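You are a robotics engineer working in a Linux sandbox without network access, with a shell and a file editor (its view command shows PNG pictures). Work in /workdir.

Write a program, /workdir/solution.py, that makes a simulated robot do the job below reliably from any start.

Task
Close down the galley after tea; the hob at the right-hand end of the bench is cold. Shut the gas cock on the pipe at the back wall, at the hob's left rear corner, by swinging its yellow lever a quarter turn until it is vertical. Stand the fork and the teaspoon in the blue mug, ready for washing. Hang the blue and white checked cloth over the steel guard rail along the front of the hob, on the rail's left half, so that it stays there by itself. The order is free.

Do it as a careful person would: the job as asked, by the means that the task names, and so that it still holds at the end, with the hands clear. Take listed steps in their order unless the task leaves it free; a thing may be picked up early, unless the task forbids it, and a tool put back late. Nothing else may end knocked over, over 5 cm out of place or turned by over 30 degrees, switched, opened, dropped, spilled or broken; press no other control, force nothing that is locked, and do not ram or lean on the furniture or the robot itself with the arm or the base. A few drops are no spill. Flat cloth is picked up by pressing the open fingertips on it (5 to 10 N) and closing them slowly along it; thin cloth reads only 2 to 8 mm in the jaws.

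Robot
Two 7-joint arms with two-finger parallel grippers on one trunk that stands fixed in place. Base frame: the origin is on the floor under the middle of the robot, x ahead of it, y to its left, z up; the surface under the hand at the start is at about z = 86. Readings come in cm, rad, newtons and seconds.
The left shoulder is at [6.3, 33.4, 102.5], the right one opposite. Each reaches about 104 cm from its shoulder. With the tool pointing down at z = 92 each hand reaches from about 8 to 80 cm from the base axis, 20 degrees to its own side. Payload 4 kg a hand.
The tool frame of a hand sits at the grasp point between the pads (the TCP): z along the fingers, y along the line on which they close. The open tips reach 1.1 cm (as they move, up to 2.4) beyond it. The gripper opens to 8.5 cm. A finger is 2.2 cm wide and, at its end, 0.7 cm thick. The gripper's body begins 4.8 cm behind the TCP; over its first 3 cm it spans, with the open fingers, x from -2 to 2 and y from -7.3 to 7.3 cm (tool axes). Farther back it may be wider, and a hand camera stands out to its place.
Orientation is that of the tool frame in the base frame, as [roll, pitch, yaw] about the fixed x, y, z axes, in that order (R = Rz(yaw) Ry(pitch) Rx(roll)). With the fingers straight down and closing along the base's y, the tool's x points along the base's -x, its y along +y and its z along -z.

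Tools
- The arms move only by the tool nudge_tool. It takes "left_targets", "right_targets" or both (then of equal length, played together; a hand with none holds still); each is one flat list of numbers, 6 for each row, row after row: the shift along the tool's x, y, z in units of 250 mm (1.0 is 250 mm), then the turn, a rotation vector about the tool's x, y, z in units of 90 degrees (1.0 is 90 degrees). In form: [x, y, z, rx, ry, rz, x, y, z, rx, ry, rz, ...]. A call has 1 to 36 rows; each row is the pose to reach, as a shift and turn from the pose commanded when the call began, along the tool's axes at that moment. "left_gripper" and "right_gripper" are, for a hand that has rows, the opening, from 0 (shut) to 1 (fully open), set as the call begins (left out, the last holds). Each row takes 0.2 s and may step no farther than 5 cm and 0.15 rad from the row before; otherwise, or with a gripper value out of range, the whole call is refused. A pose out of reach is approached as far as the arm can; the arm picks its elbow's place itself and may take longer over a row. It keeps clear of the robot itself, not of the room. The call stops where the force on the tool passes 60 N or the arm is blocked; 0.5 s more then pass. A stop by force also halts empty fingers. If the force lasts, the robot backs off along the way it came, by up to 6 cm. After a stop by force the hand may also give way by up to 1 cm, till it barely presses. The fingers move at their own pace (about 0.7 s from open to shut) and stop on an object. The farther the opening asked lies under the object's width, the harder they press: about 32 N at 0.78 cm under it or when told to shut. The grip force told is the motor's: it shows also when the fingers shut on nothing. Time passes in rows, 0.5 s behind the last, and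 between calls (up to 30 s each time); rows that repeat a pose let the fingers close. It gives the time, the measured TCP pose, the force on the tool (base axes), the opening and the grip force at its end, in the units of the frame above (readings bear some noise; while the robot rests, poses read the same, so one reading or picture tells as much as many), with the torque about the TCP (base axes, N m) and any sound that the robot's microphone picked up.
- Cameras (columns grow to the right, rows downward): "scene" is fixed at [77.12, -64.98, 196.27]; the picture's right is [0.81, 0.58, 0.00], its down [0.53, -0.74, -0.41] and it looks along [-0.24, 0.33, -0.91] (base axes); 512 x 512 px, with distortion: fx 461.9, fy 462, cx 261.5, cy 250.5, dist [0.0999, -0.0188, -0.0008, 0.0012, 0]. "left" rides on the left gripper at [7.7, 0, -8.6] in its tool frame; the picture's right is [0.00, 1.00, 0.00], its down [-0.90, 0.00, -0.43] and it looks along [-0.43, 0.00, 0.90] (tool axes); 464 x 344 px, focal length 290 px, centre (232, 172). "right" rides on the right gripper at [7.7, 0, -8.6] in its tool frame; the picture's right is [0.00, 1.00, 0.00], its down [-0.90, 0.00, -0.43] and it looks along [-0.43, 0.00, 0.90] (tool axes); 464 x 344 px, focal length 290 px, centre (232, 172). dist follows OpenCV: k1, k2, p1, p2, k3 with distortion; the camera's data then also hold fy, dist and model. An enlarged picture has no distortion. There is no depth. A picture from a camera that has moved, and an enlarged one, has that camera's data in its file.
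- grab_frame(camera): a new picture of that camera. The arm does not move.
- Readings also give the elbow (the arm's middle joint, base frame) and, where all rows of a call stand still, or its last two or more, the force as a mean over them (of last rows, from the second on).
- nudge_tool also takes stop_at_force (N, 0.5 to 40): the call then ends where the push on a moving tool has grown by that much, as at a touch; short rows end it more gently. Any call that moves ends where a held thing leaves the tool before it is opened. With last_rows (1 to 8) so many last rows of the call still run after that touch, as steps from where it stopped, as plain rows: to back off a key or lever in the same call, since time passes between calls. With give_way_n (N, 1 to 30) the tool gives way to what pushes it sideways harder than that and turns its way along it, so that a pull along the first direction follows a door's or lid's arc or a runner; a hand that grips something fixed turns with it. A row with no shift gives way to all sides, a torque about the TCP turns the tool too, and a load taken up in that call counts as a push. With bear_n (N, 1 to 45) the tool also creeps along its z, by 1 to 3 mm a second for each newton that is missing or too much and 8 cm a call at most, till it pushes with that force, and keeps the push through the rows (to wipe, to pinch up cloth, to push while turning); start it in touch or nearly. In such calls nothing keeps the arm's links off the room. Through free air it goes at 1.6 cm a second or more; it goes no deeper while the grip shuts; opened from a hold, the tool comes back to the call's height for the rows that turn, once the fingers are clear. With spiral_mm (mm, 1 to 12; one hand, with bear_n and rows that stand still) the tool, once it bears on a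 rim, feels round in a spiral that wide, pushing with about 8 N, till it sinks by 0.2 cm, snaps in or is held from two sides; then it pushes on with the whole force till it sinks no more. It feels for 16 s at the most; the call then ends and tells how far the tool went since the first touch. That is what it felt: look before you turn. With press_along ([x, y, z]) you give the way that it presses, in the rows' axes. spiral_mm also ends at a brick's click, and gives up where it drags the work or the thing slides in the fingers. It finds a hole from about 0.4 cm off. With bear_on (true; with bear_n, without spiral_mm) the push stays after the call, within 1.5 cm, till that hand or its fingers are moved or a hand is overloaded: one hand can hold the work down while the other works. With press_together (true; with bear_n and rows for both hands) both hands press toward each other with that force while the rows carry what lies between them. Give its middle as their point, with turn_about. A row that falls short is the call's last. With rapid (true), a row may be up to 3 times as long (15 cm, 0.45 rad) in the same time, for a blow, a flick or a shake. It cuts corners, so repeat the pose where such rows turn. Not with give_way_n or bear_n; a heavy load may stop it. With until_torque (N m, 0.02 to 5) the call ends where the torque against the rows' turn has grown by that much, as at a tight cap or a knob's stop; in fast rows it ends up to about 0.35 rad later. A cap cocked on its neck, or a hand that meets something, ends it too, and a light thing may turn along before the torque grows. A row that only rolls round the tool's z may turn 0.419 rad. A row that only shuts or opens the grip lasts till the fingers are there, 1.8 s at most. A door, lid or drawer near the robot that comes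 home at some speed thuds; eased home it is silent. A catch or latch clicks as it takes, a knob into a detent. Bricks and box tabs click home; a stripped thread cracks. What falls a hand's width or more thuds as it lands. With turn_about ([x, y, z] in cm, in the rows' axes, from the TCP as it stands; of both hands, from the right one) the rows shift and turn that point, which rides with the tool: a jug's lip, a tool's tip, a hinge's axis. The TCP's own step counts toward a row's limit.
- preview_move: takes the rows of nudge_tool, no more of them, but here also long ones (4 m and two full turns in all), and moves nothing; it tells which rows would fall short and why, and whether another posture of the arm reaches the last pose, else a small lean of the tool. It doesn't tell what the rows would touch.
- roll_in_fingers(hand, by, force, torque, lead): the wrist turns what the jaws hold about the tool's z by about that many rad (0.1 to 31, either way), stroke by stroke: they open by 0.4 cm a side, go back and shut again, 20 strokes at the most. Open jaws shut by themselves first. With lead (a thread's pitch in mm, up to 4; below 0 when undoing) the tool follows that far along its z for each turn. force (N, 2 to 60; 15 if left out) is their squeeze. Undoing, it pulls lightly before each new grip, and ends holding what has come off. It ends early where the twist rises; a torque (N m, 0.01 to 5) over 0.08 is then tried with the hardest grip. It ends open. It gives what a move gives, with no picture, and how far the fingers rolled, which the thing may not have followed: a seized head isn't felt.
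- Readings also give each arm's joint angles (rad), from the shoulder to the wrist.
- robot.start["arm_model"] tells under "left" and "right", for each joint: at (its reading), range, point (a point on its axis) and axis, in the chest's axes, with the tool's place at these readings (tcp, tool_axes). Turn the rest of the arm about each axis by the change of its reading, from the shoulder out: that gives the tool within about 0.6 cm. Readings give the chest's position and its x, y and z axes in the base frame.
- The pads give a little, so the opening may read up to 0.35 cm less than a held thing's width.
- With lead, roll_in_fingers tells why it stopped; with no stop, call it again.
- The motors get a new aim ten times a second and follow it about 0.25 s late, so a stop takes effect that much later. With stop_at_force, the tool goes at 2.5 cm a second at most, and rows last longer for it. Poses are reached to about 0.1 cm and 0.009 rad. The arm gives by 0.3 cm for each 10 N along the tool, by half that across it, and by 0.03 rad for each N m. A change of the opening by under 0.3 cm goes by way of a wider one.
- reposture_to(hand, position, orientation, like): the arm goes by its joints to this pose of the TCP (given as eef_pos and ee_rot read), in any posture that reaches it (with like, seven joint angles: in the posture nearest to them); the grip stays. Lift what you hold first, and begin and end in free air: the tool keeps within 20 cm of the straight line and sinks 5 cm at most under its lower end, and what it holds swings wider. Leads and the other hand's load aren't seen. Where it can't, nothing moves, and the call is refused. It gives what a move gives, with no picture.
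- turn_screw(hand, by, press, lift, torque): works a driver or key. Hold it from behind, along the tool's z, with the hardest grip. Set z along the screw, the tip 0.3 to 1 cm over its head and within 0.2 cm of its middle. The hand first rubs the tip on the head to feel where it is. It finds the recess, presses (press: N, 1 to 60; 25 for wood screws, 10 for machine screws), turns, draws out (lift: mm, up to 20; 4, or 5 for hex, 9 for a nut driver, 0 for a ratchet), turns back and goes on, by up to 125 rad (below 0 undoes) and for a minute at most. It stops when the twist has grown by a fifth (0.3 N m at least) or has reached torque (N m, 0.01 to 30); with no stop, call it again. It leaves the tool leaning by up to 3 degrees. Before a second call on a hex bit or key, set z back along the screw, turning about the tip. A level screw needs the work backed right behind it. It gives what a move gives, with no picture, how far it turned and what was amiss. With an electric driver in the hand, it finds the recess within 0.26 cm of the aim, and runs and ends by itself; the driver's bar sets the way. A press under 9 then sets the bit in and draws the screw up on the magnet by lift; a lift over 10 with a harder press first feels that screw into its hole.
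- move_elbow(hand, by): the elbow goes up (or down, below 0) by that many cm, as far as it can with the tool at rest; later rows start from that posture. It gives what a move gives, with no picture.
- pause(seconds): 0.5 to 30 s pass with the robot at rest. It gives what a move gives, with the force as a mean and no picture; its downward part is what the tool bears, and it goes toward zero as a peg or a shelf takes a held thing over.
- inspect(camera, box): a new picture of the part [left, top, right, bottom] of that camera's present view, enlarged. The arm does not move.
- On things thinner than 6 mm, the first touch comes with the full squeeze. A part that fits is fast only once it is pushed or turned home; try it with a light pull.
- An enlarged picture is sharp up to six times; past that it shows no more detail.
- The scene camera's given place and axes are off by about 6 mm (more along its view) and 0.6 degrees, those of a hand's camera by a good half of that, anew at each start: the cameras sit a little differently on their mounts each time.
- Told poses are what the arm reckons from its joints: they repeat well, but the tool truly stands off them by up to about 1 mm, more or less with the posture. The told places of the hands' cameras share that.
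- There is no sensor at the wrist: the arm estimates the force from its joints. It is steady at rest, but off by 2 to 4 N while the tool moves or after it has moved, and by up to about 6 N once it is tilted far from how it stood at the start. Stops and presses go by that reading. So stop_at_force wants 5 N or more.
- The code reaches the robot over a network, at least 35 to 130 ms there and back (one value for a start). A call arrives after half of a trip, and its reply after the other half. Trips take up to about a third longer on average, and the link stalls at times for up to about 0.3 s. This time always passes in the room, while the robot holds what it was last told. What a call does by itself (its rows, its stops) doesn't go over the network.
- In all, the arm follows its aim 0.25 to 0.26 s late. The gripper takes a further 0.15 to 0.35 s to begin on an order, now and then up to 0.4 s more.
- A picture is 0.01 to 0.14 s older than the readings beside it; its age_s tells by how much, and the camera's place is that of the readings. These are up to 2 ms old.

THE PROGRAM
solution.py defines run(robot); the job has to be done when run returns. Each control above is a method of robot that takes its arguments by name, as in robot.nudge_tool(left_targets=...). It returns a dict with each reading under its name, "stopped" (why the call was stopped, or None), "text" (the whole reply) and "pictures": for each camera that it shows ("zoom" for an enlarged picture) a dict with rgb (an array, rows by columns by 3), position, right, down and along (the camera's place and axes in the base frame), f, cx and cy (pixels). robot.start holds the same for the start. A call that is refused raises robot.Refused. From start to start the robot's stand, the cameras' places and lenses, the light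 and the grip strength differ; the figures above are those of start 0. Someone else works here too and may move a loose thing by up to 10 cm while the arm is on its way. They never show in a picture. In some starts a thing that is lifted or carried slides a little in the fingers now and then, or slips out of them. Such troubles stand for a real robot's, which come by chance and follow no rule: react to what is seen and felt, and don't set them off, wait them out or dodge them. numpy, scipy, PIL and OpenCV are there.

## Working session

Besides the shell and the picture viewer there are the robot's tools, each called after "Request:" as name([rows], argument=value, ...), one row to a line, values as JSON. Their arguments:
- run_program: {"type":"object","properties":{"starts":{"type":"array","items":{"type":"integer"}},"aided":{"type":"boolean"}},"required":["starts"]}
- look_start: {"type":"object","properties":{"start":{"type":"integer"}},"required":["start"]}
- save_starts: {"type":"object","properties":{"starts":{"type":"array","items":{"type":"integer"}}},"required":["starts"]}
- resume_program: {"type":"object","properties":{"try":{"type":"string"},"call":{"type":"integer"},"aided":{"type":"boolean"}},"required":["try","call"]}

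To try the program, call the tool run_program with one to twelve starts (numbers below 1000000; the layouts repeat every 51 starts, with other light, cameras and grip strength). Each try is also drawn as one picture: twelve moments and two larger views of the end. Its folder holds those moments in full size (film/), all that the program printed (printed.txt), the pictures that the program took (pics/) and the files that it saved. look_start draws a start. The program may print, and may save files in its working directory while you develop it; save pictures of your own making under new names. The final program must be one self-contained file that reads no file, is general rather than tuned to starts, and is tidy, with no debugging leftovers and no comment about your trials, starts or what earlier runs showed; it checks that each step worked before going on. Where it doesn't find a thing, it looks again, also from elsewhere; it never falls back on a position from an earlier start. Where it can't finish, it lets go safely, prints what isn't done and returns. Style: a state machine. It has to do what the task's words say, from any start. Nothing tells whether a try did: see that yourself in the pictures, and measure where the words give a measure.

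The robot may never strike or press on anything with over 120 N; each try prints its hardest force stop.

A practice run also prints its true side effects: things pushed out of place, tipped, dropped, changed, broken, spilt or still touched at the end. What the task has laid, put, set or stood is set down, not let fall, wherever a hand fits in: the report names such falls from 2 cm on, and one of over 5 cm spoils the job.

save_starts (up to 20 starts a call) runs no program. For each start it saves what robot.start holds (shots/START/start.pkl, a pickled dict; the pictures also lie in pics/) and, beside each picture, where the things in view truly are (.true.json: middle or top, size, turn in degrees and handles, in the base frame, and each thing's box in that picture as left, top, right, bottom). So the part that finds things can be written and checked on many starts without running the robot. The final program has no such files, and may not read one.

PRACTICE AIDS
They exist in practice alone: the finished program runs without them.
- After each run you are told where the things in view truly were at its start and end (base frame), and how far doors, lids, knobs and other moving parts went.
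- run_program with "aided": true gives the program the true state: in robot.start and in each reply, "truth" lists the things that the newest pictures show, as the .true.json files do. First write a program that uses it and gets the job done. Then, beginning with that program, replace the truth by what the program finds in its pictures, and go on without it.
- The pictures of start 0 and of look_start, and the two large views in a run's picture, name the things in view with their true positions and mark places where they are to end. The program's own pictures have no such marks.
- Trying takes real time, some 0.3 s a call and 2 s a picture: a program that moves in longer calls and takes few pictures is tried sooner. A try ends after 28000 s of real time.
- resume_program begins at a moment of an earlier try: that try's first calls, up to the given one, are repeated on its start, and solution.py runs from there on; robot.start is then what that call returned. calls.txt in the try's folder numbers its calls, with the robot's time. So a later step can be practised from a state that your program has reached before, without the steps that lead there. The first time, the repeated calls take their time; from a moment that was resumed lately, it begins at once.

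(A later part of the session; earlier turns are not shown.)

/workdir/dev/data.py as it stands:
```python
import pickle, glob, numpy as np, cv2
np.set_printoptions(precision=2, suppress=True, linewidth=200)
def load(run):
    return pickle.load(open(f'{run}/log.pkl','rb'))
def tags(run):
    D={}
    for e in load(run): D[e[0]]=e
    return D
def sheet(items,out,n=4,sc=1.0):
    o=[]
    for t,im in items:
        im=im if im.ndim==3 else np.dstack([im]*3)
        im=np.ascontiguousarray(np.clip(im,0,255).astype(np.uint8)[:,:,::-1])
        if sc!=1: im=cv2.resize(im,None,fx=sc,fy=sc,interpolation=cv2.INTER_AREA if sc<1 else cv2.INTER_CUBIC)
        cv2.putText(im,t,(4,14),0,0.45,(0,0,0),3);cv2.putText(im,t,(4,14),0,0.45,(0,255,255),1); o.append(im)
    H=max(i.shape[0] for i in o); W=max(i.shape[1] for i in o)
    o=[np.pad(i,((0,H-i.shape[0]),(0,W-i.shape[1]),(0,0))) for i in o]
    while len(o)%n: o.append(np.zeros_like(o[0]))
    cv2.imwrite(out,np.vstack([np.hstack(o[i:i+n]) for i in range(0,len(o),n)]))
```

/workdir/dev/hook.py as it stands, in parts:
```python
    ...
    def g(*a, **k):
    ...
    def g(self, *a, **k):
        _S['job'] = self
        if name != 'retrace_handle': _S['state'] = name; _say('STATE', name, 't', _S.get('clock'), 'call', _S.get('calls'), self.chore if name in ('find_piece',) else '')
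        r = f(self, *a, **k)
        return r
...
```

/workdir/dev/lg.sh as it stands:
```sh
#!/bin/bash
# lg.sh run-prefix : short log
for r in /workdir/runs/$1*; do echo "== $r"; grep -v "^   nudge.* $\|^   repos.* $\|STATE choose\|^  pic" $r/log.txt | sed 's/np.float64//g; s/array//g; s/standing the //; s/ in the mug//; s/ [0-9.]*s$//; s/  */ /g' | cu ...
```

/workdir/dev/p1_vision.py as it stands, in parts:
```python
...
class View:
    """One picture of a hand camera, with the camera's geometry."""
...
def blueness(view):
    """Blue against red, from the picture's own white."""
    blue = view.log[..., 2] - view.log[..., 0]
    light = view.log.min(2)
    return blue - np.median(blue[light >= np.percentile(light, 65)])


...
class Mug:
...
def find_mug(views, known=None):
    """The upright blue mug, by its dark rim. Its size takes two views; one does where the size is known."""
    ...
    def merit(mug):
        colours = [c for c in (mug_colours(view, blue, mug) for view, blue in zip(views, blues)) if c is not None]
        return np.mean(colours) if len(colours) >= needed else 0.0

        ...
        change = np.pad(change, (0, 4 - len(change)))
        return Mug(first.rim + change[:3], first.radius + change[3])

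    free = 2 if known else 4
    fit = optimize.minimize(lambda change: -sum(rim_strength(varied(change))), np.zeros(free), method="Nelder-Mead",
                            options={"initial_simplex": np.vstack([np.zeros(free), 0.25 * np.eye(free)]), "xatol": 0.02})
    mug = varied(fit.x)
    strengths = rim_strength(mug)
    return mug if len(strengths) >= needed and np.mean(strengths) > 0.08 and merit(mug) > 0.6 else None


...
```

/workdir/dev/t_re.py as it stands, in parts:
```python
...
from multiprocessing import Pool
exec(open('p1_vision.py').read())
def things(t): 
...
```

Request:
run_program(starts=[200,201,202,203,204,205])

```text
start 200: the program ran to its end; ended at 342 s after 177 calls; force stops 0; side effects: none; picture: runs/023_start200/film.png
truly, at the start (base frame, cm): gas cock middle [94.4, -39.7, 105.0], turned to 90.0 degrees (shut 0.0, open 90.0); fork middle [63.0, -15.0, 87.1], turned -90.0 degrees; mug blue top [84.0, -19.0, 86.4], turned -90.0 degrees; teaspoon middle [31.0, -40.0, 86.7], turned -90.0 degrees; dish cloth middle [40.0, -12.9, 86.2], its own corners [[28.4, -0.9, 86.3], [28.2, -24.6, 86.1], [51.9, -24.3, 86.1], [51.9, -2.0, 86.1]], 97% lying open; cereal bowl middle [62.0, 8.5, 89.4], turned -90.0 degrees; kitchen scale tare button middle [54.4, 26.5, 87.9], slid to -0.0 (shut 0.0, open 0.2)
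truly, at the end (base frame, cm): gas cock middle [94.4, -37.0, 107.7], turned to -0.0 degrees (shut 0.0, open 90.0); fork middle [86.8, -17.8, 93.7], turned -150.0 degrees; mug blue top [84.1, -19.5, 86.4], turned -89.0 degrees; teaspoon middle [86.2, -19.8, 91.9], turned -142.0 degrees; dish cloth middle [37.9, -42.5, 90.9], its own corners [[34.8, -42.4, 86.1], [31.7, -44.7, 86.3], [35.3, -44.8, 89.7], [39.2, -38.1, 89.2]], 23% lying open; cereal bowl middle [62.0, 8.5, 89.4], turned -90.0 degrees; funnel middle [81.5, 12.0, 92.2], turned -90.0 degrees; kitchen scale middle [63.0, 32.0, 86.9], turned -90.0 degrees; milk pan middle [52.5, -68.2, 95.7], turned -180.0 degrees; spray bottle trigger middle [91.7, 4.4, 108.5], turned to -0.0 degrees (shut 0.0, open 20.0); flask cup middle [94.0, 12.0, 109.2], turned -90.0 degrees; lid middle [94.0, 21.5, 107.0], turned -90.0 degrees; vacuum flask middle [94.0, 12.0, 98.6], turned -90.0 degrees; spray bottle middle [93.0, 1.0, 99.5], turned -70.0 degrees; measuring jug middle [43.0, 43.5, 93.2], turned -90.0 degrees
truly, parts that move: gas cock turns from 0 (shut) to 90 (open) degrees: 90 at the start, -0 to 90 on the way, -0 at the end; kitchen scale tare button slides from 0 (shut) to 2 (open) mm: -0 at the start, -0 to -0 on the way, -0 at the end; hob front left knob turns from 0 (shut) to 160 (open) degrees: 0 at the start, 0 to 0 on the way, 0 at the end; galley light switch turns from 0 (shut) to 40 (open) degrees: 0 at the start, 0 to 0 on the way, 0 at the end; water pump switch turns from 0 (shut) to 40 (open) degrees: 40 at the start, 40 to 40 on the way, 40 at the end; spray bottle trigger turns from 0 (shut) to 20 (open) degrees: -0 at the start, -0 to -0 on the way, -0 at the end; dial turns from 0 (shut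) to 355 (open) degrees: 0 at the start, 0 to 0 on the way, 0 at the end
Trouble while standing the fork in the mug: the thing slipped out of the fingers
Trouble while standing the teaspoon in the mug: the pose is out of reach
Done: shutting the gas cock
Done: standing the fork in the mug
Done: standing the teaspoon in the mug
Done: hanging the cloth over the rail

start 201: the program ran to its end; ended at 330 s after 165 calls; force stops 0; side effects: none; picture: runs/023_start201/film.png
truly, at the start (base frame, cm): gas cock middle [94.4, -39.8, 105.0], turned to 90.0 degrees (shut 0.0, open 90.0); fork middle [63.0, -15.0, 87.1], turned -90.0 degrees; mug blue top [84.0, -19.0, 86.4], turned -90.0 degrees; teaspoon middle [31.0, -40.0, 86.7], turned -90.0 degrees; dish cloth middle [40.0, -12.9, 86.2], its own corners [[28.4, -0.9, 86.3], [28.2, -24.6, 86.1], [51.9, -24.3, 86.1], [51.9, -2.0, 86.1]], 97% lying open; cereal bowl middle [62.0, 8.5, 89.4], turned -90.0 degrees; kitchen scale tare button middle [54.4, 26.5, 87.9], slid to -0.0 (shut 0.0, open 0.2)
truly, at the end (base frame, cm): gas cock middle [94.4, -37.0, 107.7], turned to -0.0 degrees (shut 0.0, open 90.0); fork middle [86.6, -17.3, 93.6], turned -147.0 degrees; mug blue top [83.9, -19.2, 86.4], turned -89.0 degrees; teaspoon middle [85.4, -19.0, 91.8], turned -153.0 degrees; dish cloth middle [37.9, -43.7, 91.0], its own corners [[34.8, -40.4, 86.1], [31.7, -46.0, 86.4], [40.8, -51.7, 88.1], [41.4, -48.7, 87.9]], 29% lying open; cereal bowl middle [62.0, 8.5, 89.4], turned -90.0 degrees; funnel middle [81.5, 12.0, 92.2], turned -90.0 degrees; spray bottle trigger middle [91.7, 4.4, 108.5], turned to -0.0 degrees (shut 0.0, open 20.0); milk pan middle [52.5, -68.2, 95.7], turned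 180.0 degrees; kitchen scale middle [63.0, 32.0, 86.9], turned -90.0 degrees; flask cup middle [94.0, 12.0, 109.2], turned -90.0 degrees; lid middle [94.0, 21.5, 107.0], turned -90.0 degrees; spray bottle middle [93.0, 1.0, 99.5], turned -70.0 degrees; vacuum flask middle [94.0, 12.0, 98.6], turned -90.0 degrees; water pump switch middle [96.4, -10.3, 121.2], turned to 40.0 degrees (shut 0.0, open 40.0); measuring jug middle [43.0, 43.5, 93.2], turned -90.0 degrees
truly, parts that move: gas cock turns from 0 (shut) to 90 (open) degrees: 90 at the start, -0 to 90 on the way, -0 at the end; kitchen scale tare button slides from 0 (shut) to 2 (open) mm: -0 at the start, -0 to -0 on the way, -0 at the end; hob front left knob turns from 0 (shut) to 160 (open) degrees: 0 at the start, 0 to 0 on the way, 0 at the end; hob back left knob turns from 0 (shut) to 160 (open) degrees: 0 at the start, 0 to 0 on the way, 0 at the end; hob back right knob turns from 0 (shut) to 160 (open) degrees: 0 at the start, 0 to 0 on the way, 0 at the end; galley light switch turns from 0 (shut) to 40 (open) degrees: 0 at the start, 0 to 0 on the way, 0 at the end; water pump switch turns from 0 (shut) to 40 (open) degrees: 40 at the start, 40 to 40 on the way, 40 at the end; dial turns from 0 (shut) to 355 (open) degrees: 0 at the start, 0 to 0 on the way, 0 at the end
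Done: shutting the gas cock
Done: standing the fork in the mug
Done: standing the teaspoon in the mug
Done: hanging the cloth over the rail

start 202: the program ran to its end; ended at 273 s after 144 calls; force stops 0; side effects: none; picture: runs/023_start202/film.png
truly, at the start (base frame, cm): gas cock middle [94.4, -39.8, 105.0], turned to 90.0 degrees (shut 0.0, open 90.0); fork middle [63.0, -15.0, 87.1], turned -90.0 degrees; mug blue top [84.0, -19.0, 86.4], turned -90.0 degrees; teaspoon middle [31.0, -40.0, 86.7], turned -90.0 degrees; dish cloth middle [40.0, -12.9, 86.2], its own corners [[28.4, -0.9, 86.3], [28.2, -24.6, 86.1], [51.9, -24.3, 86.1], [51.9, -2.0, 86.1]], 97% lying open; cereal bowl middle [62.0, 8.5, 89.4], turned -90.0 degrees; kitchen scale tare button middle [54.4, 26.5, 87.9], slid to -0.0 (shut 0.0, open 0.2)
truly, at the end (base frame, cm): gas cock middle [94.4, -37.0, 107.7], turned to -0.0 degrees (shut 0.0, open 90.0); fork middle [86.3, -17.3, 93.7], turned -148.0 degrees; teaspoon middle [85.1, -19.1, 91.7], turned -152.0 degrees; dish cloth middle [37.7, -42.6, 90.9], its own corners [[35.2, -44.0, 86.1], [31.6, -46.9, 86.2], [36.2, -44.1, 89.5], [39.3, -37.5, 89.7]], 24% lying open; cereal bowl middle [62.0, 8.5, 89.4], turned -90.0 degrees; funnel middle [81.5, 12.0, 92.2], turned -90.0 degrees; kitchen scale middle [63.0, 32.0, 86.9], turned -90.0 degrees; spray bottle trigger middle [91.7, 4.4, 108.5], turned to -0.0 degrees (shut 0.0, open 20.0); milk pan middle [52.5, -68.2, 95.7], turned 180.0 degrees; flask cup middle [94.0, 12.0, 109.2], turned -90.0 degrees; lid middle [94.0, 21.5, 107.0], turned -90.0 degrees; vacuum flask middle [94.0, 12.0, 98.6], turned -90.0 degrees; spray bottle middle [93.0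, 1.0, 99.5], turned -70.0 degrees; measuring jug middle [43.0, 43.5, 93.2], turned -90.0 degrees
truly, parts that move: gas cock turns from 0 (shut) to 90 (open) degrees: 90 at the start, -0 to 90 on the way, -0 at the end; kitchen scale tare button slides from 0 (shut) to 2 (open) mm: -0 at the start, -0 to -0 on the way, -0 at the end; hob back left knob turns from 0 (shut) to 160 (open) degrees: 0 at the start, 0 to 0 on the way, 0 at the end; hob back right knob turns from 0 (shut) to 160 (open) degrees: 0 at the start, 0 to 0 on the way, 0 at the end; hob front left knob turns from 0 (shut) to 160 (open) degrees: 0 at the start, 0 to 0 on the way, 0 at the end; galley light switch turns from 0 (shut) to 40 (open) degrees: 0 at the start, 0 to 0 on the way, 0 at the end; water pump switch turns from 0 (shut) to 40 (open) degrees: 40 at the start, 40 to 40 on the way, 40 at the end; spray bottle trigger turns from 0 (shut) to 20 (open) degrees: -0 at the start, -0 to -0 on the way, -0 at the end
Done: shutting the gas cock
Done: standing the fork in the mug
Done: standing the teaspoon in the mug
Done: hanging the cloth over the rail

start 203: the program ran to its end; ended at 308 s after 157 calls; force stops 0; side effects: none; picture: runs/023_start203/film.png
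truly, at the start (base frame, cm): gas cock middle [94.4, -39.8, 105.0], turned to 90.0 degrees (shut 0.0, open 90.0); fork middle [63.0, -15.0, 87.1], turned -90.0 degrees; mug blue top [84.0, -19.0, 86.4], turned -90.0 degrees; teaspoon middle [31.0, -40.0, 86.7], turned -90.0 degrees; dish cloth middle [40.0, -12.9, 86.2], its own corners [[28.4, -0.9, 86.3], [28.2, -24.6, 86.1], [51.9, -24.3, 86.1], [51.9, -2.0, 86.1]], 97% lying open; cereal bowl middle [62.0, 8.5, 89.4], turned -90.0 degrees; kitchen scale tare button middle [54.4, 26.5, 87.9], slid to -0.0 (shut 0.0, open 0.2)
truly, at the end (base frame, cm): gas cock middle [94.4, -37.0, 107.7], turned to -0.0 degrees (shut 0.0, open 90.0); fork middle [87.6, -18.4, 93.8], turned -152.0 degrees; teaspoon middle [86.2, -20.0, 91.9], turned -157.0 degrees; dish cloth middle [38.0, -44.3, 90.8], its own corners [[32.9, -38.1, 86.5], [32.2, -47.1, 86.5], [39.8, -48.4, 91.9], [43.4, -43.7, 87.7]], 26% lying open; cereal bowl middle [62.0, 8.5, 89.4], turned -90.0 degrees; funnel middle [81.5, 12.0, 92.2], turned -90.0 degrees; spray bottle trigger middle [91.7, 4.4, 108.5], turned to -0.0 degrees (shut 0.0, open 20.0); milk pan middle [52.5, -68.2, 95.7], turned 180.0 degrees; kitchen scale middle [63.0, 32.0, 86.9], turned -90.0 degrees; flask cup middle [94.0, 12.0, 109.2], turned -90.0 degrees; lid middle [94.0, 21.5, 107.0], turned -90.0 degrees; vacuum flask middle [94.0, 12.0, 98.6], turned -90.0 degrees; spray bottle middle [93.0, 1.0, 99.5], turned -70.0 degrees; measuring jug middle [43.0, 43.5, 93.2], turned -90.0 degrees
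truly, parts that move: gas cock turns from 0 (shut) to 90 (open) degrees: 90 at the start, -0 to 90 on the way, -0 at the end; kitchen scale tare button slides from 0 (shut) to 2 (open) mm: -0 at the start, -0 to -0 on the way, -0 at the end; hob front left knob turns from 0 (shut) to 160 (open) degrees: 0 at the start, 0 to 0 on the way, 0 at the end; galley light switch turns from 0 (shut) to 40 (open) degrees: 0 at the start, 0 to 0 on the way, 0 at the end; water pump switch turns from 0 (shut) to 40 (open) degrees: 40 at the start, 40 to 40 on the way, 40 at the end; dial turns from 0 (shut) to 355 (open) degrees: 0 at the start, 0 to 0 on the way, 0 at the end; spray bottle trigger turns from 0 (shut) to 20 (open) degrees: -0 at the start, -0 to -0 on the way, -0 at the end
Done: shutting the gas cock
Done: standing the fork in the mug
Done: standing the teaspoon in the mug
Done: hanging the cloth over the rail

start 204: the program ran to its end; ended at 279 s after 144 calls; force stops 0; side effects: none; picture: runs/023_start204/film.png
truly, at the start (base frame, cm): gas cock middle [94.4, -44.8, 105.0], turned to 90.0 degrees (shut 0.0, open 90.0); fork middle [63.0, -20.0, 87.1], turned -90.0 degrees; mug blue top [84.0, -24.0, 86.4], turned -90.0 degrees; teaspoon middle [31.0, -45.0, 86.7], turned -90.0 degrees; dish cloth middle [40.0, -17.9, 86.2], its own corners [[28.4, -5.9, 86.3], [28.2, -29.6, 86.1], [51.9, -29.3, 86.1], [51.9, -7.0, 86.1]], 97% lying open; cereal bowl middle [62.0, 3.5, 89.4], turned -90.0 degrees; kitchen scale tare button middle [54.4, 21.5, 87.9], slid to -0.0 (shut 0.0, open 0.2); kitchen scale middle [63.0, 27.0, 86.9], turned -90.0 degrees
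truly, at the end (base frame, cm): gas cock middle [94.4, -42.0, 107.7], turned to -0.0 degrees (shut 0.0, open 90.0); fork middle [86.7, -22.1, 93.6], turned -146.0 degrees; teaspoon middle [85.0, -23.5, 92.0], turned -146.0 degrees; dish cloth middle [38.0, -47.7, 91.1], its own corners [[33.7, -45.9, 86.2], [32.3, -51.1, 86.3], [37.4, -50.5, 94.4], [37.5, -45.4, 87.0]], 21% lying open; cereal bowl middle [62.0, 3.5, 89.4], turned -90.0 degrees; funnel middle [81.5, 7.0, 92.2], turned -90.0 degrees; kitchen scale middle [63.0, 27.0, 86.9], turned -90.0 degrees; milk pan middle [52.5, -73.2, 95.7], turned 180.0 degrees; spray bottle trigger middle [91.7, -0.6, 108.5], turned to -0.0 degrees (shut 0.0, open 20.0); flask cup middle [94.0, 7.0, 109.2], turned -90.0 degrees; vacuum flask middle [94.0, 7.0, 98.6], turned -90.0 degrees; spray bottle middle [93.0, -4.0, 99.5], turned -70.0 degrees; measuring jug middle [43.0, 38.5, 93.2], turned -90.0 degrees
truly, parts that move: gas cock turns from 0 (shut) to 90 (open) degrees: 90 at the start, -0 to 90 on the way, -0 at the end; kitchen scale tare button slides from 0 (shut) to 2 (open) mm: -0 at the start, -0 to -0 on the way, -0 at the end; hob front left knob turns from 0 (shut) to 160 (open) degrees: 0 at the start, 0 to 0 on the way, 0 at the end; hob back left knob turns from 0 (shut) to 160 (open) degrees: 0 at the start, 0 to 0 on the way, 0 at the end; galley light switch turns from 0 (shut) to 40 (open) degrees: 0 at the start, 0 to 0 on the way, 0 at the end; water pump switch turns from 0 (shut) to 40 (open) degrees: 40 at the start, 40 to 40 on the way, 40 at the end; spray bottle trigger turns from 0 (shut) to 20 (open) degrees: -0 at the start, -0 to -0 on the way, -0 at the end; dial turns from 0 (shut)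 to 355 (open) degrees: 0 at the start, 0 to 0 on the way, 0 at the end
Done: shutting the gas cock
Done: standing the fork in the mug
Done: standing the teaspoon in the mug
Done: hanging the cloth over the rail

start 205: the program ran to its end; ended at 371 s after 194 calls; force stops 0; side effects: none; picture: runs/023_start205/film.png
truly, at the start (base frame, cm): gas cock middle [94.4, -34.8, 105.0], turned to 90.0 degrees (shut 0.0, open 90.0); fork middle [63.0, -10.0, 87.1], turned -90.0 degrees; mug blue top [84.0, -14.0, 86.4], turned -90.0 degrees; teaspoon middle [31.0, -35.0, 86.7], turned -90.0 degrees; dish cloth middle [40.0, -7.9, 86.2], its own corners [[28.4, 4.1, 86.3], [28.2, -19.6, 86.1], [51.9, -19.3, 86.1], [51.9, 3.0, 86.1]], 97% lying open; cereal bowl middle [62.0, 13.5, 89.4], turned -90.0 degrees; kitchen scale tare button middle [54.4, 31.5, 87.9], slid to -0.0 (shut 0.0, open 0.2)
truly, at the end (base frame, cm): gas cock middle [94.4, -32.0, 107.7], turned to -0.0 degrees (shut 0.0, open 90.0); fork middle [86.8, -12.1, 93.6], turned -147.0 degrees; mug blue top [84.1, -14.0, 86.4], turned -90.0 degrees; teaspoon middle [72.0, -7.1, 86.8], turned -128.0 degrees; dish cloth middle [37.5, -37.4, 90.9], its own corners [[34.5, -36.4, 86.1], [32.0, -39.2, 86.2], [37.0, -40.6, 91.9], [37.2, -33.3, 89.8]], 20% lying open; cereal bowl middle [62.0, 13.5, 89.4], turned -90.0 degrees; funnel middle [81.5, 17.0, 92.2], turned -90.0 degrees; kitchen scale middle [63.0, 37.0, 86.9], turned -90.0 degrees; milk pan middle [52.5, -63.2, 95.7], turned 180.0 degrees; spray bottle trigger middle [91.7, 9.4, 108.5], turned to -0.0 degrees (shut 0.0, open 20.0); flask cup middle [94.0, 17.0, 109.2], turned -90.0 degrees; lid middle [94.0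, 26.5, 107.0], turned -90.0 degrees; vacuum flask middle [94.0, 17.0, 98.6], turned -90.0 degrees; spray bottle middle [93.0, 6.0, 99.5], turned -70.0 degrees; measuring jug middle [43.0, 48.5, 93.2], turned -90.0 degrees
truly, parts that move: gas cock turns from 0 (shut) to 90 (open) degrees: 90 at the start, -0 to 90 on the way, -0 at the end; kitchen scale tare button slides from 0 (shut) to 2 (open) mm: -0 at the start, -0 to -0 on the way, -0 at the end; hob front left knob turns from 0 (shut) to 160 (open) degrees: 0 at the start, 0 to 0 on the way, 0 at the end; galley light switch turns from 0 (shut) to 40 (open) degrees: 0 at the start, 0 to 0 on the way, 0 at the end; water pump switch turns from 0 (shut) to 40 (open) degrees: 40 at the start, 40 to 40 on the way, 40 at the end; spray bottle trigger turns from 0 (shut) to 20 (open) degrees: -0 at the start, -0 to -0 on the way, -0 at the end; dial turns from 0 (shut) to 355 (open) degrees: 0 at the start, 0 to 0 on the way, 0 at the end
Trouble while standing the teaspoon in the mug: the thing slipped out of the fingers
Trouble while standing the teaspoon in the mug: the pose is out of reach
Trouble while standing the teaspoon in the mug: the pose is out of reach
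Trouble while standing the teaspoon in the mug: the pose is out of reach
Trouble while standing the teaspoon in the mug: the pose is out of reach
Trouble while standing the teaspoon in the mug: the pose is out of reach
Trouble while standing the teaspoon in the mug: the pose is out of reach
Trouble while standing the teaspoon in the mug: the pose is out of reach
Done: shutting the gas cock
Done: standing the fork in the mug
Not done: standing the teaspoon in the mug
Done: hanging the cloth over the rail
```

```bash
cd /workdir; awk '/STATE find_piece.*teaspoon/{f=1} f' runs/023_start205/log.txt | sed 's/np.float64//g; s/array//g; s/  */ /g' | cut -c1-150 | head -90
```

```text
STATE find_piece t 156.5 call 73 standing the teaspoon in the mug
 nudge l [60.63, 27.52, 116.72] o 8.53 F [1.9, 0.4, -1.2] el 139.91 
 nudge r [61.45, -8.42, 116.0] o 8.53 F [-0.2, -0.8, -1.5] el 142.79 
 nudge r [55.45, -6.46, 116.06] o 8.53 F [0.2, -1.0, 2.1] el 140.39 
 pic 23 right
 find_cutlery [] 1.3s
 repos r [28.5, -30.45, 116.05] o 8.53 F [0.1, 0.5, 0.5] el 143.9 
 pic 24 right
 find_cutlery [(([ 30.54, -28.32]), 270, (13.9))] 1.1s
STATE hover_over_piece t 170.4 call 79 
 nudge r [30.49, -34.33, 108.04] o 8.53 F [-1.5, 0.0, 1.2] el 144.1 
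 pic 25 right
 find_cutlery [(([ 30.67, -28.42]), 270, (14.0))] 1.0s
STATE grasp_piece t 172.7 call 81 
 nudge r [29.68, -34.37, 99.37] o 8.53 F [-0.6, -0.7, 0.7] el 144.01 
 nudge r [29.68, -34.46, 99.41] o 3.44 F [-0.7, -0.6, 0.1] el 144.01 
 nudge r [30.19, -34.47, 92.41] o 3.44 F [-0.9, 0.4, 0.9] el 144.52 {'stop_at_force': 10} 
 pic 26 right
 retrace_handle (([ 30.67, -28.42]), (269.9)) 0.0s
 find_checks 0 0.0s
 nudge r [30.28, -34.42, 91.45] o 3.44 F [-1.4, -0.4, 0.8] el 144.59 
 nudge r [30.44, -34.43, 88.46] o 3.44 F [-0.9, 0.1, 2.2] el 144.4 {'stop_at_force': 7} stopped in row 9 (right hand): TOUCH
 pic 27 right
 retrace_handle (([ 30.67, -28.42]), (269.9)) 0.0s
 nudge r [30.45, -34.43, 88.5] o 0.69 F [-0.5, 0.4, 1.8] el 144.41 
 nudge r [30.26, -34.44, 92.45] o 0.69 F [-0.6, 0.0, -1.6] el 144.49 
STATE carry_piece t 187.5 call 90 
 nudge r [30.55, -34.47, 92.47] o 0.69 F [-1.3, -0.2, 0.7] el 144.49 
 nudge r [30.53, -15.4, 93.38] o 0.69 F [-0.7, -1.0, -0.7] el 144.0 
 nudge r [30.58, -15.4, 98.94] o 0.69 F [-1.2, -1.0, -0.9] el 144.49 
 nudge r [54.68, -9.92, 103.84] o 0.69 F [0.2, 0.2, 1.2] el 141.92 
STATE aim_piece t 194.5 call 94 
 nudge r [54.64, -9.92, 103.86] o 0.69 F [0.5, 0.0, 0.9] el 141.92 
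 nudge l [69.74, 4.77, 114.28] o 8.53 F [2.8, 2.3, -2.9] el 139.7 
 pic 28 left
 find_mug Mug(rim=([ 84.13, -14.31, 93.73]), radius=(4.375994839578827)) 0.0s
 nudge r [77.93, -12.2, 104.85] o 0.0 F [2.0, -3.1, -0.4] el 135.79 stopped in row 10 (right hand): the held thing left the tool
STATE recover t 199.9 call 98 
 nudge r [74.89, -14.32, 108.42] o 0.0 F [1.2, -0.2, 0.0] el 138.22 
 nudge r [74.88, -14.3, 110.12] o 0.0 F [1.3, -0.8, 0.4] el 138.49 
STATE check_piece t 202.0 call 100 
 nudge r [54.38, -9.81, 104.27] o 0.0 F [-0.1, 0.0, 0.4] el 141.99 
 pic 29 left
 new_handle 0.22907468676567078 0.0s
 nudge l [60.53, 27.45, 116.71] o 8.53 F [2.5, -2.1, -1.0] el 140.0 
 nudge r [54.41, -9.74, 104.28] o 8.53 F [-0.8, -0.2, 0.4] el 141.9 
 repos r [61.44, -8.46, 116.02] o 8.53 F [0.3, -0.3, -1.7] el 142.79 
 pic 30 right
 find_cutlery [(([76.6 , -1.45]), 228, (13.9)), (([89.8 , 16.69]), 321, (10.9))] 1.2s
STATE choose t 212.7 call 106 
STATE find_piece t 212.7 call 106 standing the teaspoon in the mug
 nudge l [60.54, 27.5, 116.69] o 8.53 F [2.2, -0.3, -3.1] el 139.88 
 nudge r [61.44, -8.45, 116.03] o 8.53 F [0.4, -0.9, -1.6] el 142.79 
 nudge r [62.48, -11.42, 116.03] o 8.53 F [0.7, -0.6, -0.5] el 143.0 
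 pic 31 right
 find_cutlery [(([76.53, -1.45]), 229, (13.9))] 1.3s
STATE hover_over_piece t 217.0 call 110 
 REFUSED reposture_to it found no way there; nothing moved
 nudge r [69.85, -7.44, 110.12] o 8.53 F [0.0, 0.5, -0.2] el 124.69 
STATE recover t 221.2 call 112 
 nudge r [69.6, -7.49, 110.75] o 8.53 F [1.1, 0.6, -1.2] el 125.22 
 nudge r [69.61, -7.51, 110.77] o 8.53 F [0.7, 0.7, -1.2] el 125.22 
STATE choose t 223.0 call 114 
STATE find_piece t 223.0 call 114 standing the teaspoon in the mug
 nudge l [60.53, 27.48, 116.7] o 8.53 F [2.7, 1.0, -2.3] el 139.88 
 nudge r [69.61, -7.51, 110.76] o 8.53 F [0.6, 0.7, -0.9] el 125.22 
 nudge r [57.48, -12.47, 116.02] o 8.53 F [-0.4, -0.4, -0.9] el 141.01 
 pic 32 right
 find_cutlery [(([76.61, -1.55]), 228, (14.0))] 1.1s
STATE hover_over_piece t 227.3 call 118 
 REFUSED reposture_to it found no way there; nothing moved
 nudge r [66.56, -8.66, 111.25] o 8.53 F [-0.8, -0.4, 0.1] el 125.59 
STATE recover t 230.6 call 120 
 nudge r [66.46, -8.61, 112.8] o 8.53 F [-1.0, -0.4, -0.2] el 126.2 
 nudge r [66.45, -8.66, 112.86] o 8.53 F [-0.8, -0.3, -0.3] el 126.29 
STATE choose t 238.0 call 122 
STATE find_piece t 238.0 call 122 standing the teaspoon in the mug
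 nudge l [60.53, 27.49, 116.7] o 8.53 F [2.7, 1.3, -1.9] el 139.88 
 nudge r [66.45, -8.66, 112.85] o 8.53 F [-0.8, -0.2, 0.1] el 126.29 
 repos r [61.47, -8.5, 116.0] o 8.53 F [2.3, -0.4, -0.6] el 142.82 
 pic 33 right
 find_cutlery [(([76.59, -1.51]), 228, (13.8))] 1.2s
STATE hover_over_piece t 244.4 call 126 
 REFUSED reposture_to it found no way there; nothing moved
 nudge r [69.6, -6.62, 110.12] o 8.53 F [-0.1, -0.4, 0.3] el 124.79 
STATE recover t 248.1 call 128 
 nudge r [69.34, -6.73, 110.79] o 8.53 F [0.8, -0.6, -0.8] el 124.91 
 nudge r [69.34, -6.73, 110.78] o 8.53 F [1.2, -0.1, -0.7] el 124.9 
STATE choose t 250.1 call 130 
STATE find_piece t 250.1 call 130 standing the teaspoon in the mug
```

```bash
cd /workdir; dev/lg.sh 023_start200 130 | head -100
```

```text
== /workdir/runs/023_start200
STATE survey t None call None 
 find_rail Rail(left=([ 38.03, -31.44, 93.97]), right=([ 38.06, -78.94, 93.97]))
STATE find_cock t 34.4 call 11 
 find_lever (([ 95.39, -35.37, 104.42]), ([ 94.93, -43.4 , 104.65]), (1.57))
 find_lever (([ 94.55, -35.33, 104.91]), ([ 94.52, -43.39, 104.86]), (1.52))
STATE swing_lever t 52.9 call 20 
 nudge r [93.74, -39.04, 110.04] o 0.0 F [2.2, -4.3, -1.9] el 129.29 {'stop_at_force': 9} stopped in row 23 (right hand): TOUCH
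 find_lever (([ 95.15, -36.53, 103.45]), ([ 94.75, -36.45, 111.89]), (1.75))
STATE leave_cock t 67.3 call 29 
STATE find_piece t 69.4 call 30 fork
 find_mug Mug(rim=([ 84.45, -19.91, 93.03]), radius=(4.538415261555204))
 find_mug Mug(rim=([ 84.33, -19.66, 93.18]), radius=(4.470799784083253))
 find_cutlery [(([63. , -4.82]), 270, (19.1))]
STATE hover_over_piece t 96.8 call 41 
 find_cutlery [(([62.63, -5.59]), 270, (19.0))]
STATE grasp_piece t 103.5 call 43 
 retrace_handle (([62.73, -5.59]), (269.8))
 find_checks (1, ([ 48.8 , -16.13]), ([ 48.8 , -16.13]))
 nudge r [62.78, -11.57, 88.31] o 3.43 F [-1.1, 0.8, 1.4] el 130.6 {'stop_at_force': 7} stopped in row 11 (right hand): TOUCH
 retrace_handle (([62.43, -5.59]), (269.8))
STATE recover t 118.7 call 52 
 nudge r [62.72, -11.62, 92.21] o 0.0 F [0.0, -0.4, -0.3] el 131.6 stopped in row 1 (right hand): the held thing left the tool
STATE find_piece t 121.2 call 54 fork
 find_cutlery [(([62.77, -4.47]), 269, (19.2))]
STATE hover_over_piece t 129.8 call 58 
 find_cutlery [(([62.33, -5.18]), 270, (19.2))]
STATE grasp_piece t 136.4 call 60 
 retrace_handle (([62.33, -5.18]), (269.7))
 find_checks (2, ([ 48.84, -16.05]), ([ 49.04, -13.45]))
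 nudge r [62.32, -11.12, 88.33] o 3.37 F [-1.5, -0.5, 2.2] el 130.68 {'stop_at_force': 7} stopped in row 11 (right hand): TOUCH
 retrace_handle (([62.33, -5.18]), (269.7))
STATE carry_piece t 151.4 call 69 
STATE aim_piece t 155.3 call 71 
 find_mug Mug(rim=([ 84.4 , -19.72, 93.18]), radius=(4.470799784083253))
 find_mug Mug(rim=([ 84.38, -19.67, 93.18]), radius=(4.470799784083253))
 held_handle (-5.0, 5.800000000000004)
STATE stand_piece t 163.1 call 77 
 find_mug Mug(rim=([ 84.42, -19.71, 93.18]), radius=(4.470799784083253))
STATE check_piece t 173.0 call 83 
 new_handle 0.24795913696289062
 find_cutlery []
STATE find_piece t 184.7 call 89 teaspoon
 find_cutlery [(([71.43, 12.92]), 246, (10.6))]
STATE hover_over_piece t 190.2 call 93 
 REFUSED reposture_to it found no way there; nothing moved
STATE recover t 194.3 call 95 
STATE find_piece t 200.9 call 97 teaspoon
 find_cutlery []
 find_cutlery []
 find_cutlery []
 find_cutlery [(([ 30.97, -32.26]), 269, (13.8))]
STATE hover_over_piece t 214.6 call 107 
 find_cutlery [(([ 30.52, -33.33]), 270, (13.8))]
STATE grasp_piece t 223.8 call 109 
 retrace_handle (([ 30.52, -33.33]), (270.0))
 find_checks 0
 nudge r [30.58, -39.3, 88.33] o 3.43 F [-0.4, 1.7, 2.4] el 144.1 {'stop_at_force': 7} stopped in row 10 (right hand): TOUCH
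 retrace_handle (([ 30.62, -33.33]), (270.0))
STATE carry_piece t 238.6 call 118 
STATE aim_piece t 246.8 call 122 
 find_mug Mug(rim=([ 84.55, -20.43, 93.18]), radius=(4.470799784083253))
 find_mug None
STATE aim_piece t 252.6 call 127 
 find_mug Mug(rim=([ 84.36, -20.27, 93.18]), radius=(4.470799784083253))
 find_mug Mug(rim=([ 84.43, -20.24, 93.18]), radius=(4.470799784083253))
 held_handle (-8.0, 5.900000000000005)
STATE stand_piece t 262.0 call 133 
 find_mug Mug(rim=([ 84.5 , -20.31, 93.18]), radius=(4.470799784083253))
STATE check_piece t 272.9 call 139 
 new_handle 0.26269593834877014
 find_cutlery []
STATE find_cloth t 283.3 call 145 
 find_checks (64, ([ 28.57, -21.56]), ([49.57, -0.96]))
 find_checks (64, ([ 28.62, -21.56]), ([49.42, -0.96]))
STATE pinch_cloth t 291.2 call 151 
 find_checks (28, ([ 34.89, -21.52]), ([49.49, -1.92]))
 nudge r [48.28, -11.39, 88.03] o 6.01 F [0.2, 0.9, 1.1] el 138.0 {'stop_at_force': 7} stopped in row 14 (right hand): TOUCH
STATE carry_cloth t 309.2 call 160 
 REFUSED reposture_to it found no way there; nothing moved
 hanging_length 17.799999999999997
STATE drape_cloth t 319.8 call 166 
STATE check_cloth t 335.5 call 171 
 find_checks (10, ([ 32.8 , -46.89]), ([ 39.2 , -36.89]))
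 find_checks (8, ([ 32.84, -46.31]), ([ 39.24, -36.31]))
 cloth_over_rail 0.19906255911350784
STATE finish t 341.1 call 176 
```

```bash
cd /workdir/dev; grep -n "pic" ../runs/023_start200/log.txt | sed -n '24,38p' | tr '\n' ' '; python3 - <<'E'
from data import *
A=load('../runs/023_start205'); B=load('../runs/023_start200')
print([(i,e[0][:9],e[1][0]) for i,e in enumerate(B) if 22<i<40])
k=[i for i,e in enumerate(B) if e[0]=='aim_piece']
sheet([(f'205 {i}',A[i][2]['rgb']) for i in (28,29,30)]+[(f'200 {i}',B[i][2]['rgb']) for i in (k[3],k[1],[i for i,e in enumerate(B) if e[0]=='find_piece' and i>k[1]][0])],'s1.png',n=3)
E
```

```text
109:  pic 23 left 114:  pic 24 left 123:  pic 25 left 128:  pic 26 right 135:  pic 27 right 148:  pic 28 right 151:  pic 29 right 154:  pic 30 right 157:  pic 31 right 161:  pic 32 right 167:  pic 33 right 172:  pic 34 right 184:  pic 35 left 187:  pic 36 left 192:  pic 37 left [(23, 'aim_piece', 'l'), (24, 'stand_pie', 'l'), (25, 'check_pie', 'l'), (26, 'check_pie', 'r'), (27, 'find_piec', 'r'), (28, 'find_piec', 'r'), (29, 'find_piec', 'r'), (30, 'find_piec', 'r'), (31, 'find_piec', 'r'), (32, 'hover_ove', 'r'), (33, 'grasp_pie', 'r'), (34, 'grasp_pie', 'r'), (35, 'aim_piece', 'l'), (36, 'aim_piece', 'l'), (37, 'aim_piece', 'l'), (38, 'aim_piece', 'l'), (39, 'stand_pie', 'l')]
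```

View /workdir/dev/s1.png

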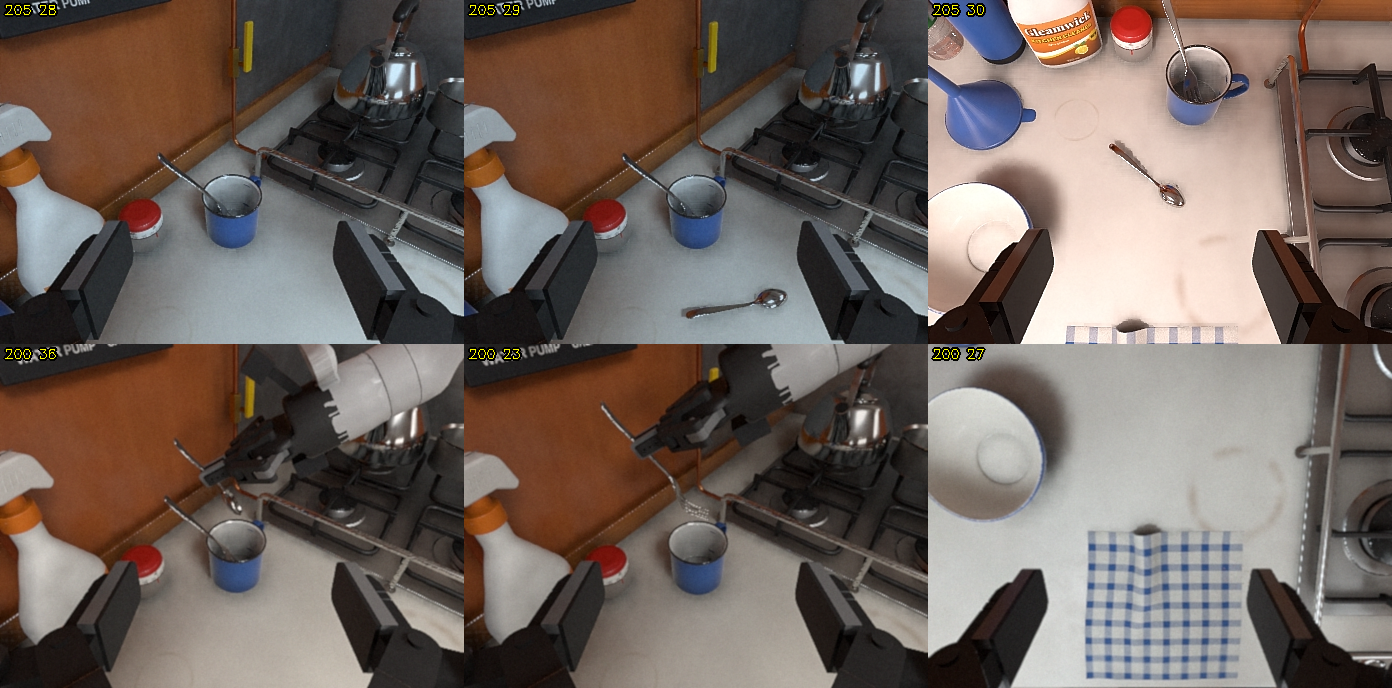

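```bash
cd /workdir/dev
cat > t_m3.py <<'E'
from data import *
src=open('p1_vision.py').read().replace("    return mug if len(strengths)","    print('   ',mug,np.round(strengths,3),merit(mug),[(round(float(a),3),m.rim) for a,m in sorted(rated,key=lambda g:-g[0])[:2]])\n    return mug if len(strengths)")
exec(src)
B=load('../runs/023_start200')
for i in (35,36,37,38,39):
    print(i); find_mug([View(B[i][2],B[i][3])],Mug(np.array([84.5,-20.3,93.18]),4.47))
v=View(B[36][2],B[36][3]); b=blueness(v); v2=View(B[35][2],B[35][3])
sheet([('36',B[36][2]['rgb'][130:280,150:330]),('b',b[130:280,150:330]*400+60),('35',B[35][2]['rgb'][130:280,150:330]),('b',blueness(v2)[130:280,150:330]*400+60)],'s1.png',n=4,sc=2)
E
python3 t_m3.py; grep -c "find_mug None" ../runs/023*/log.txt
```

```text
35
    Mug(rim=array([ 84.55, -20.41,  93.18]), radius=np.float64(4.47)) [0.22] 0.9848484848484849 [(0.121, array([ 84.64, -20.43,  93.18])), (0.0, array([ 62.89, -35.93,  93.18]))]
36
    Mug(rim=array([ 62.97, -35.74,  93.18]), radius=np.float64(4.47)) [0.17] 0.0 [(0.0, array([ 63.22, -35.9 ,  93.18])), (0.0, array([ 71.47, -36.4 ,  93.18]))]
37
    Mug(rim=array([ 84.37, -20.26,  93.18]), radius=np.float64(4.47)) [0.22] 1.0 [(0.117, array([ 84.36, -20.33,  93.18])), (0.0, array([ 63.11, -35.83,  93.18]))]
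38
    Mug(rim=array([ 84.46, -20.25,  93.18]), radius=np.float64(4.47)) [0.24] 0.9848484848484849 [(0.119, array([ 84.44, -20.37,  93.18])), (0.0, array([ 63.19, -35.87,  93.18]))]
39
    Mug(rim=array([ 84.52, -20.29,  93.18]), radius=np.float64(4.47)) [0.25] 0.9696969696969697 [(0.117, array([ 84.45, -20.38,  93.18])), (0.0, array([ 63.45, -35.88,  93.18]))]
../runs/023_start200/log.txt:1
../runs/023_start201/log.txt:0
../runs/023_start202/log.txt:0
../runs/023_start203/log.txt:0
../runs/023_start204/log.txt:0
../runs/023_start205/log.txt:0
```

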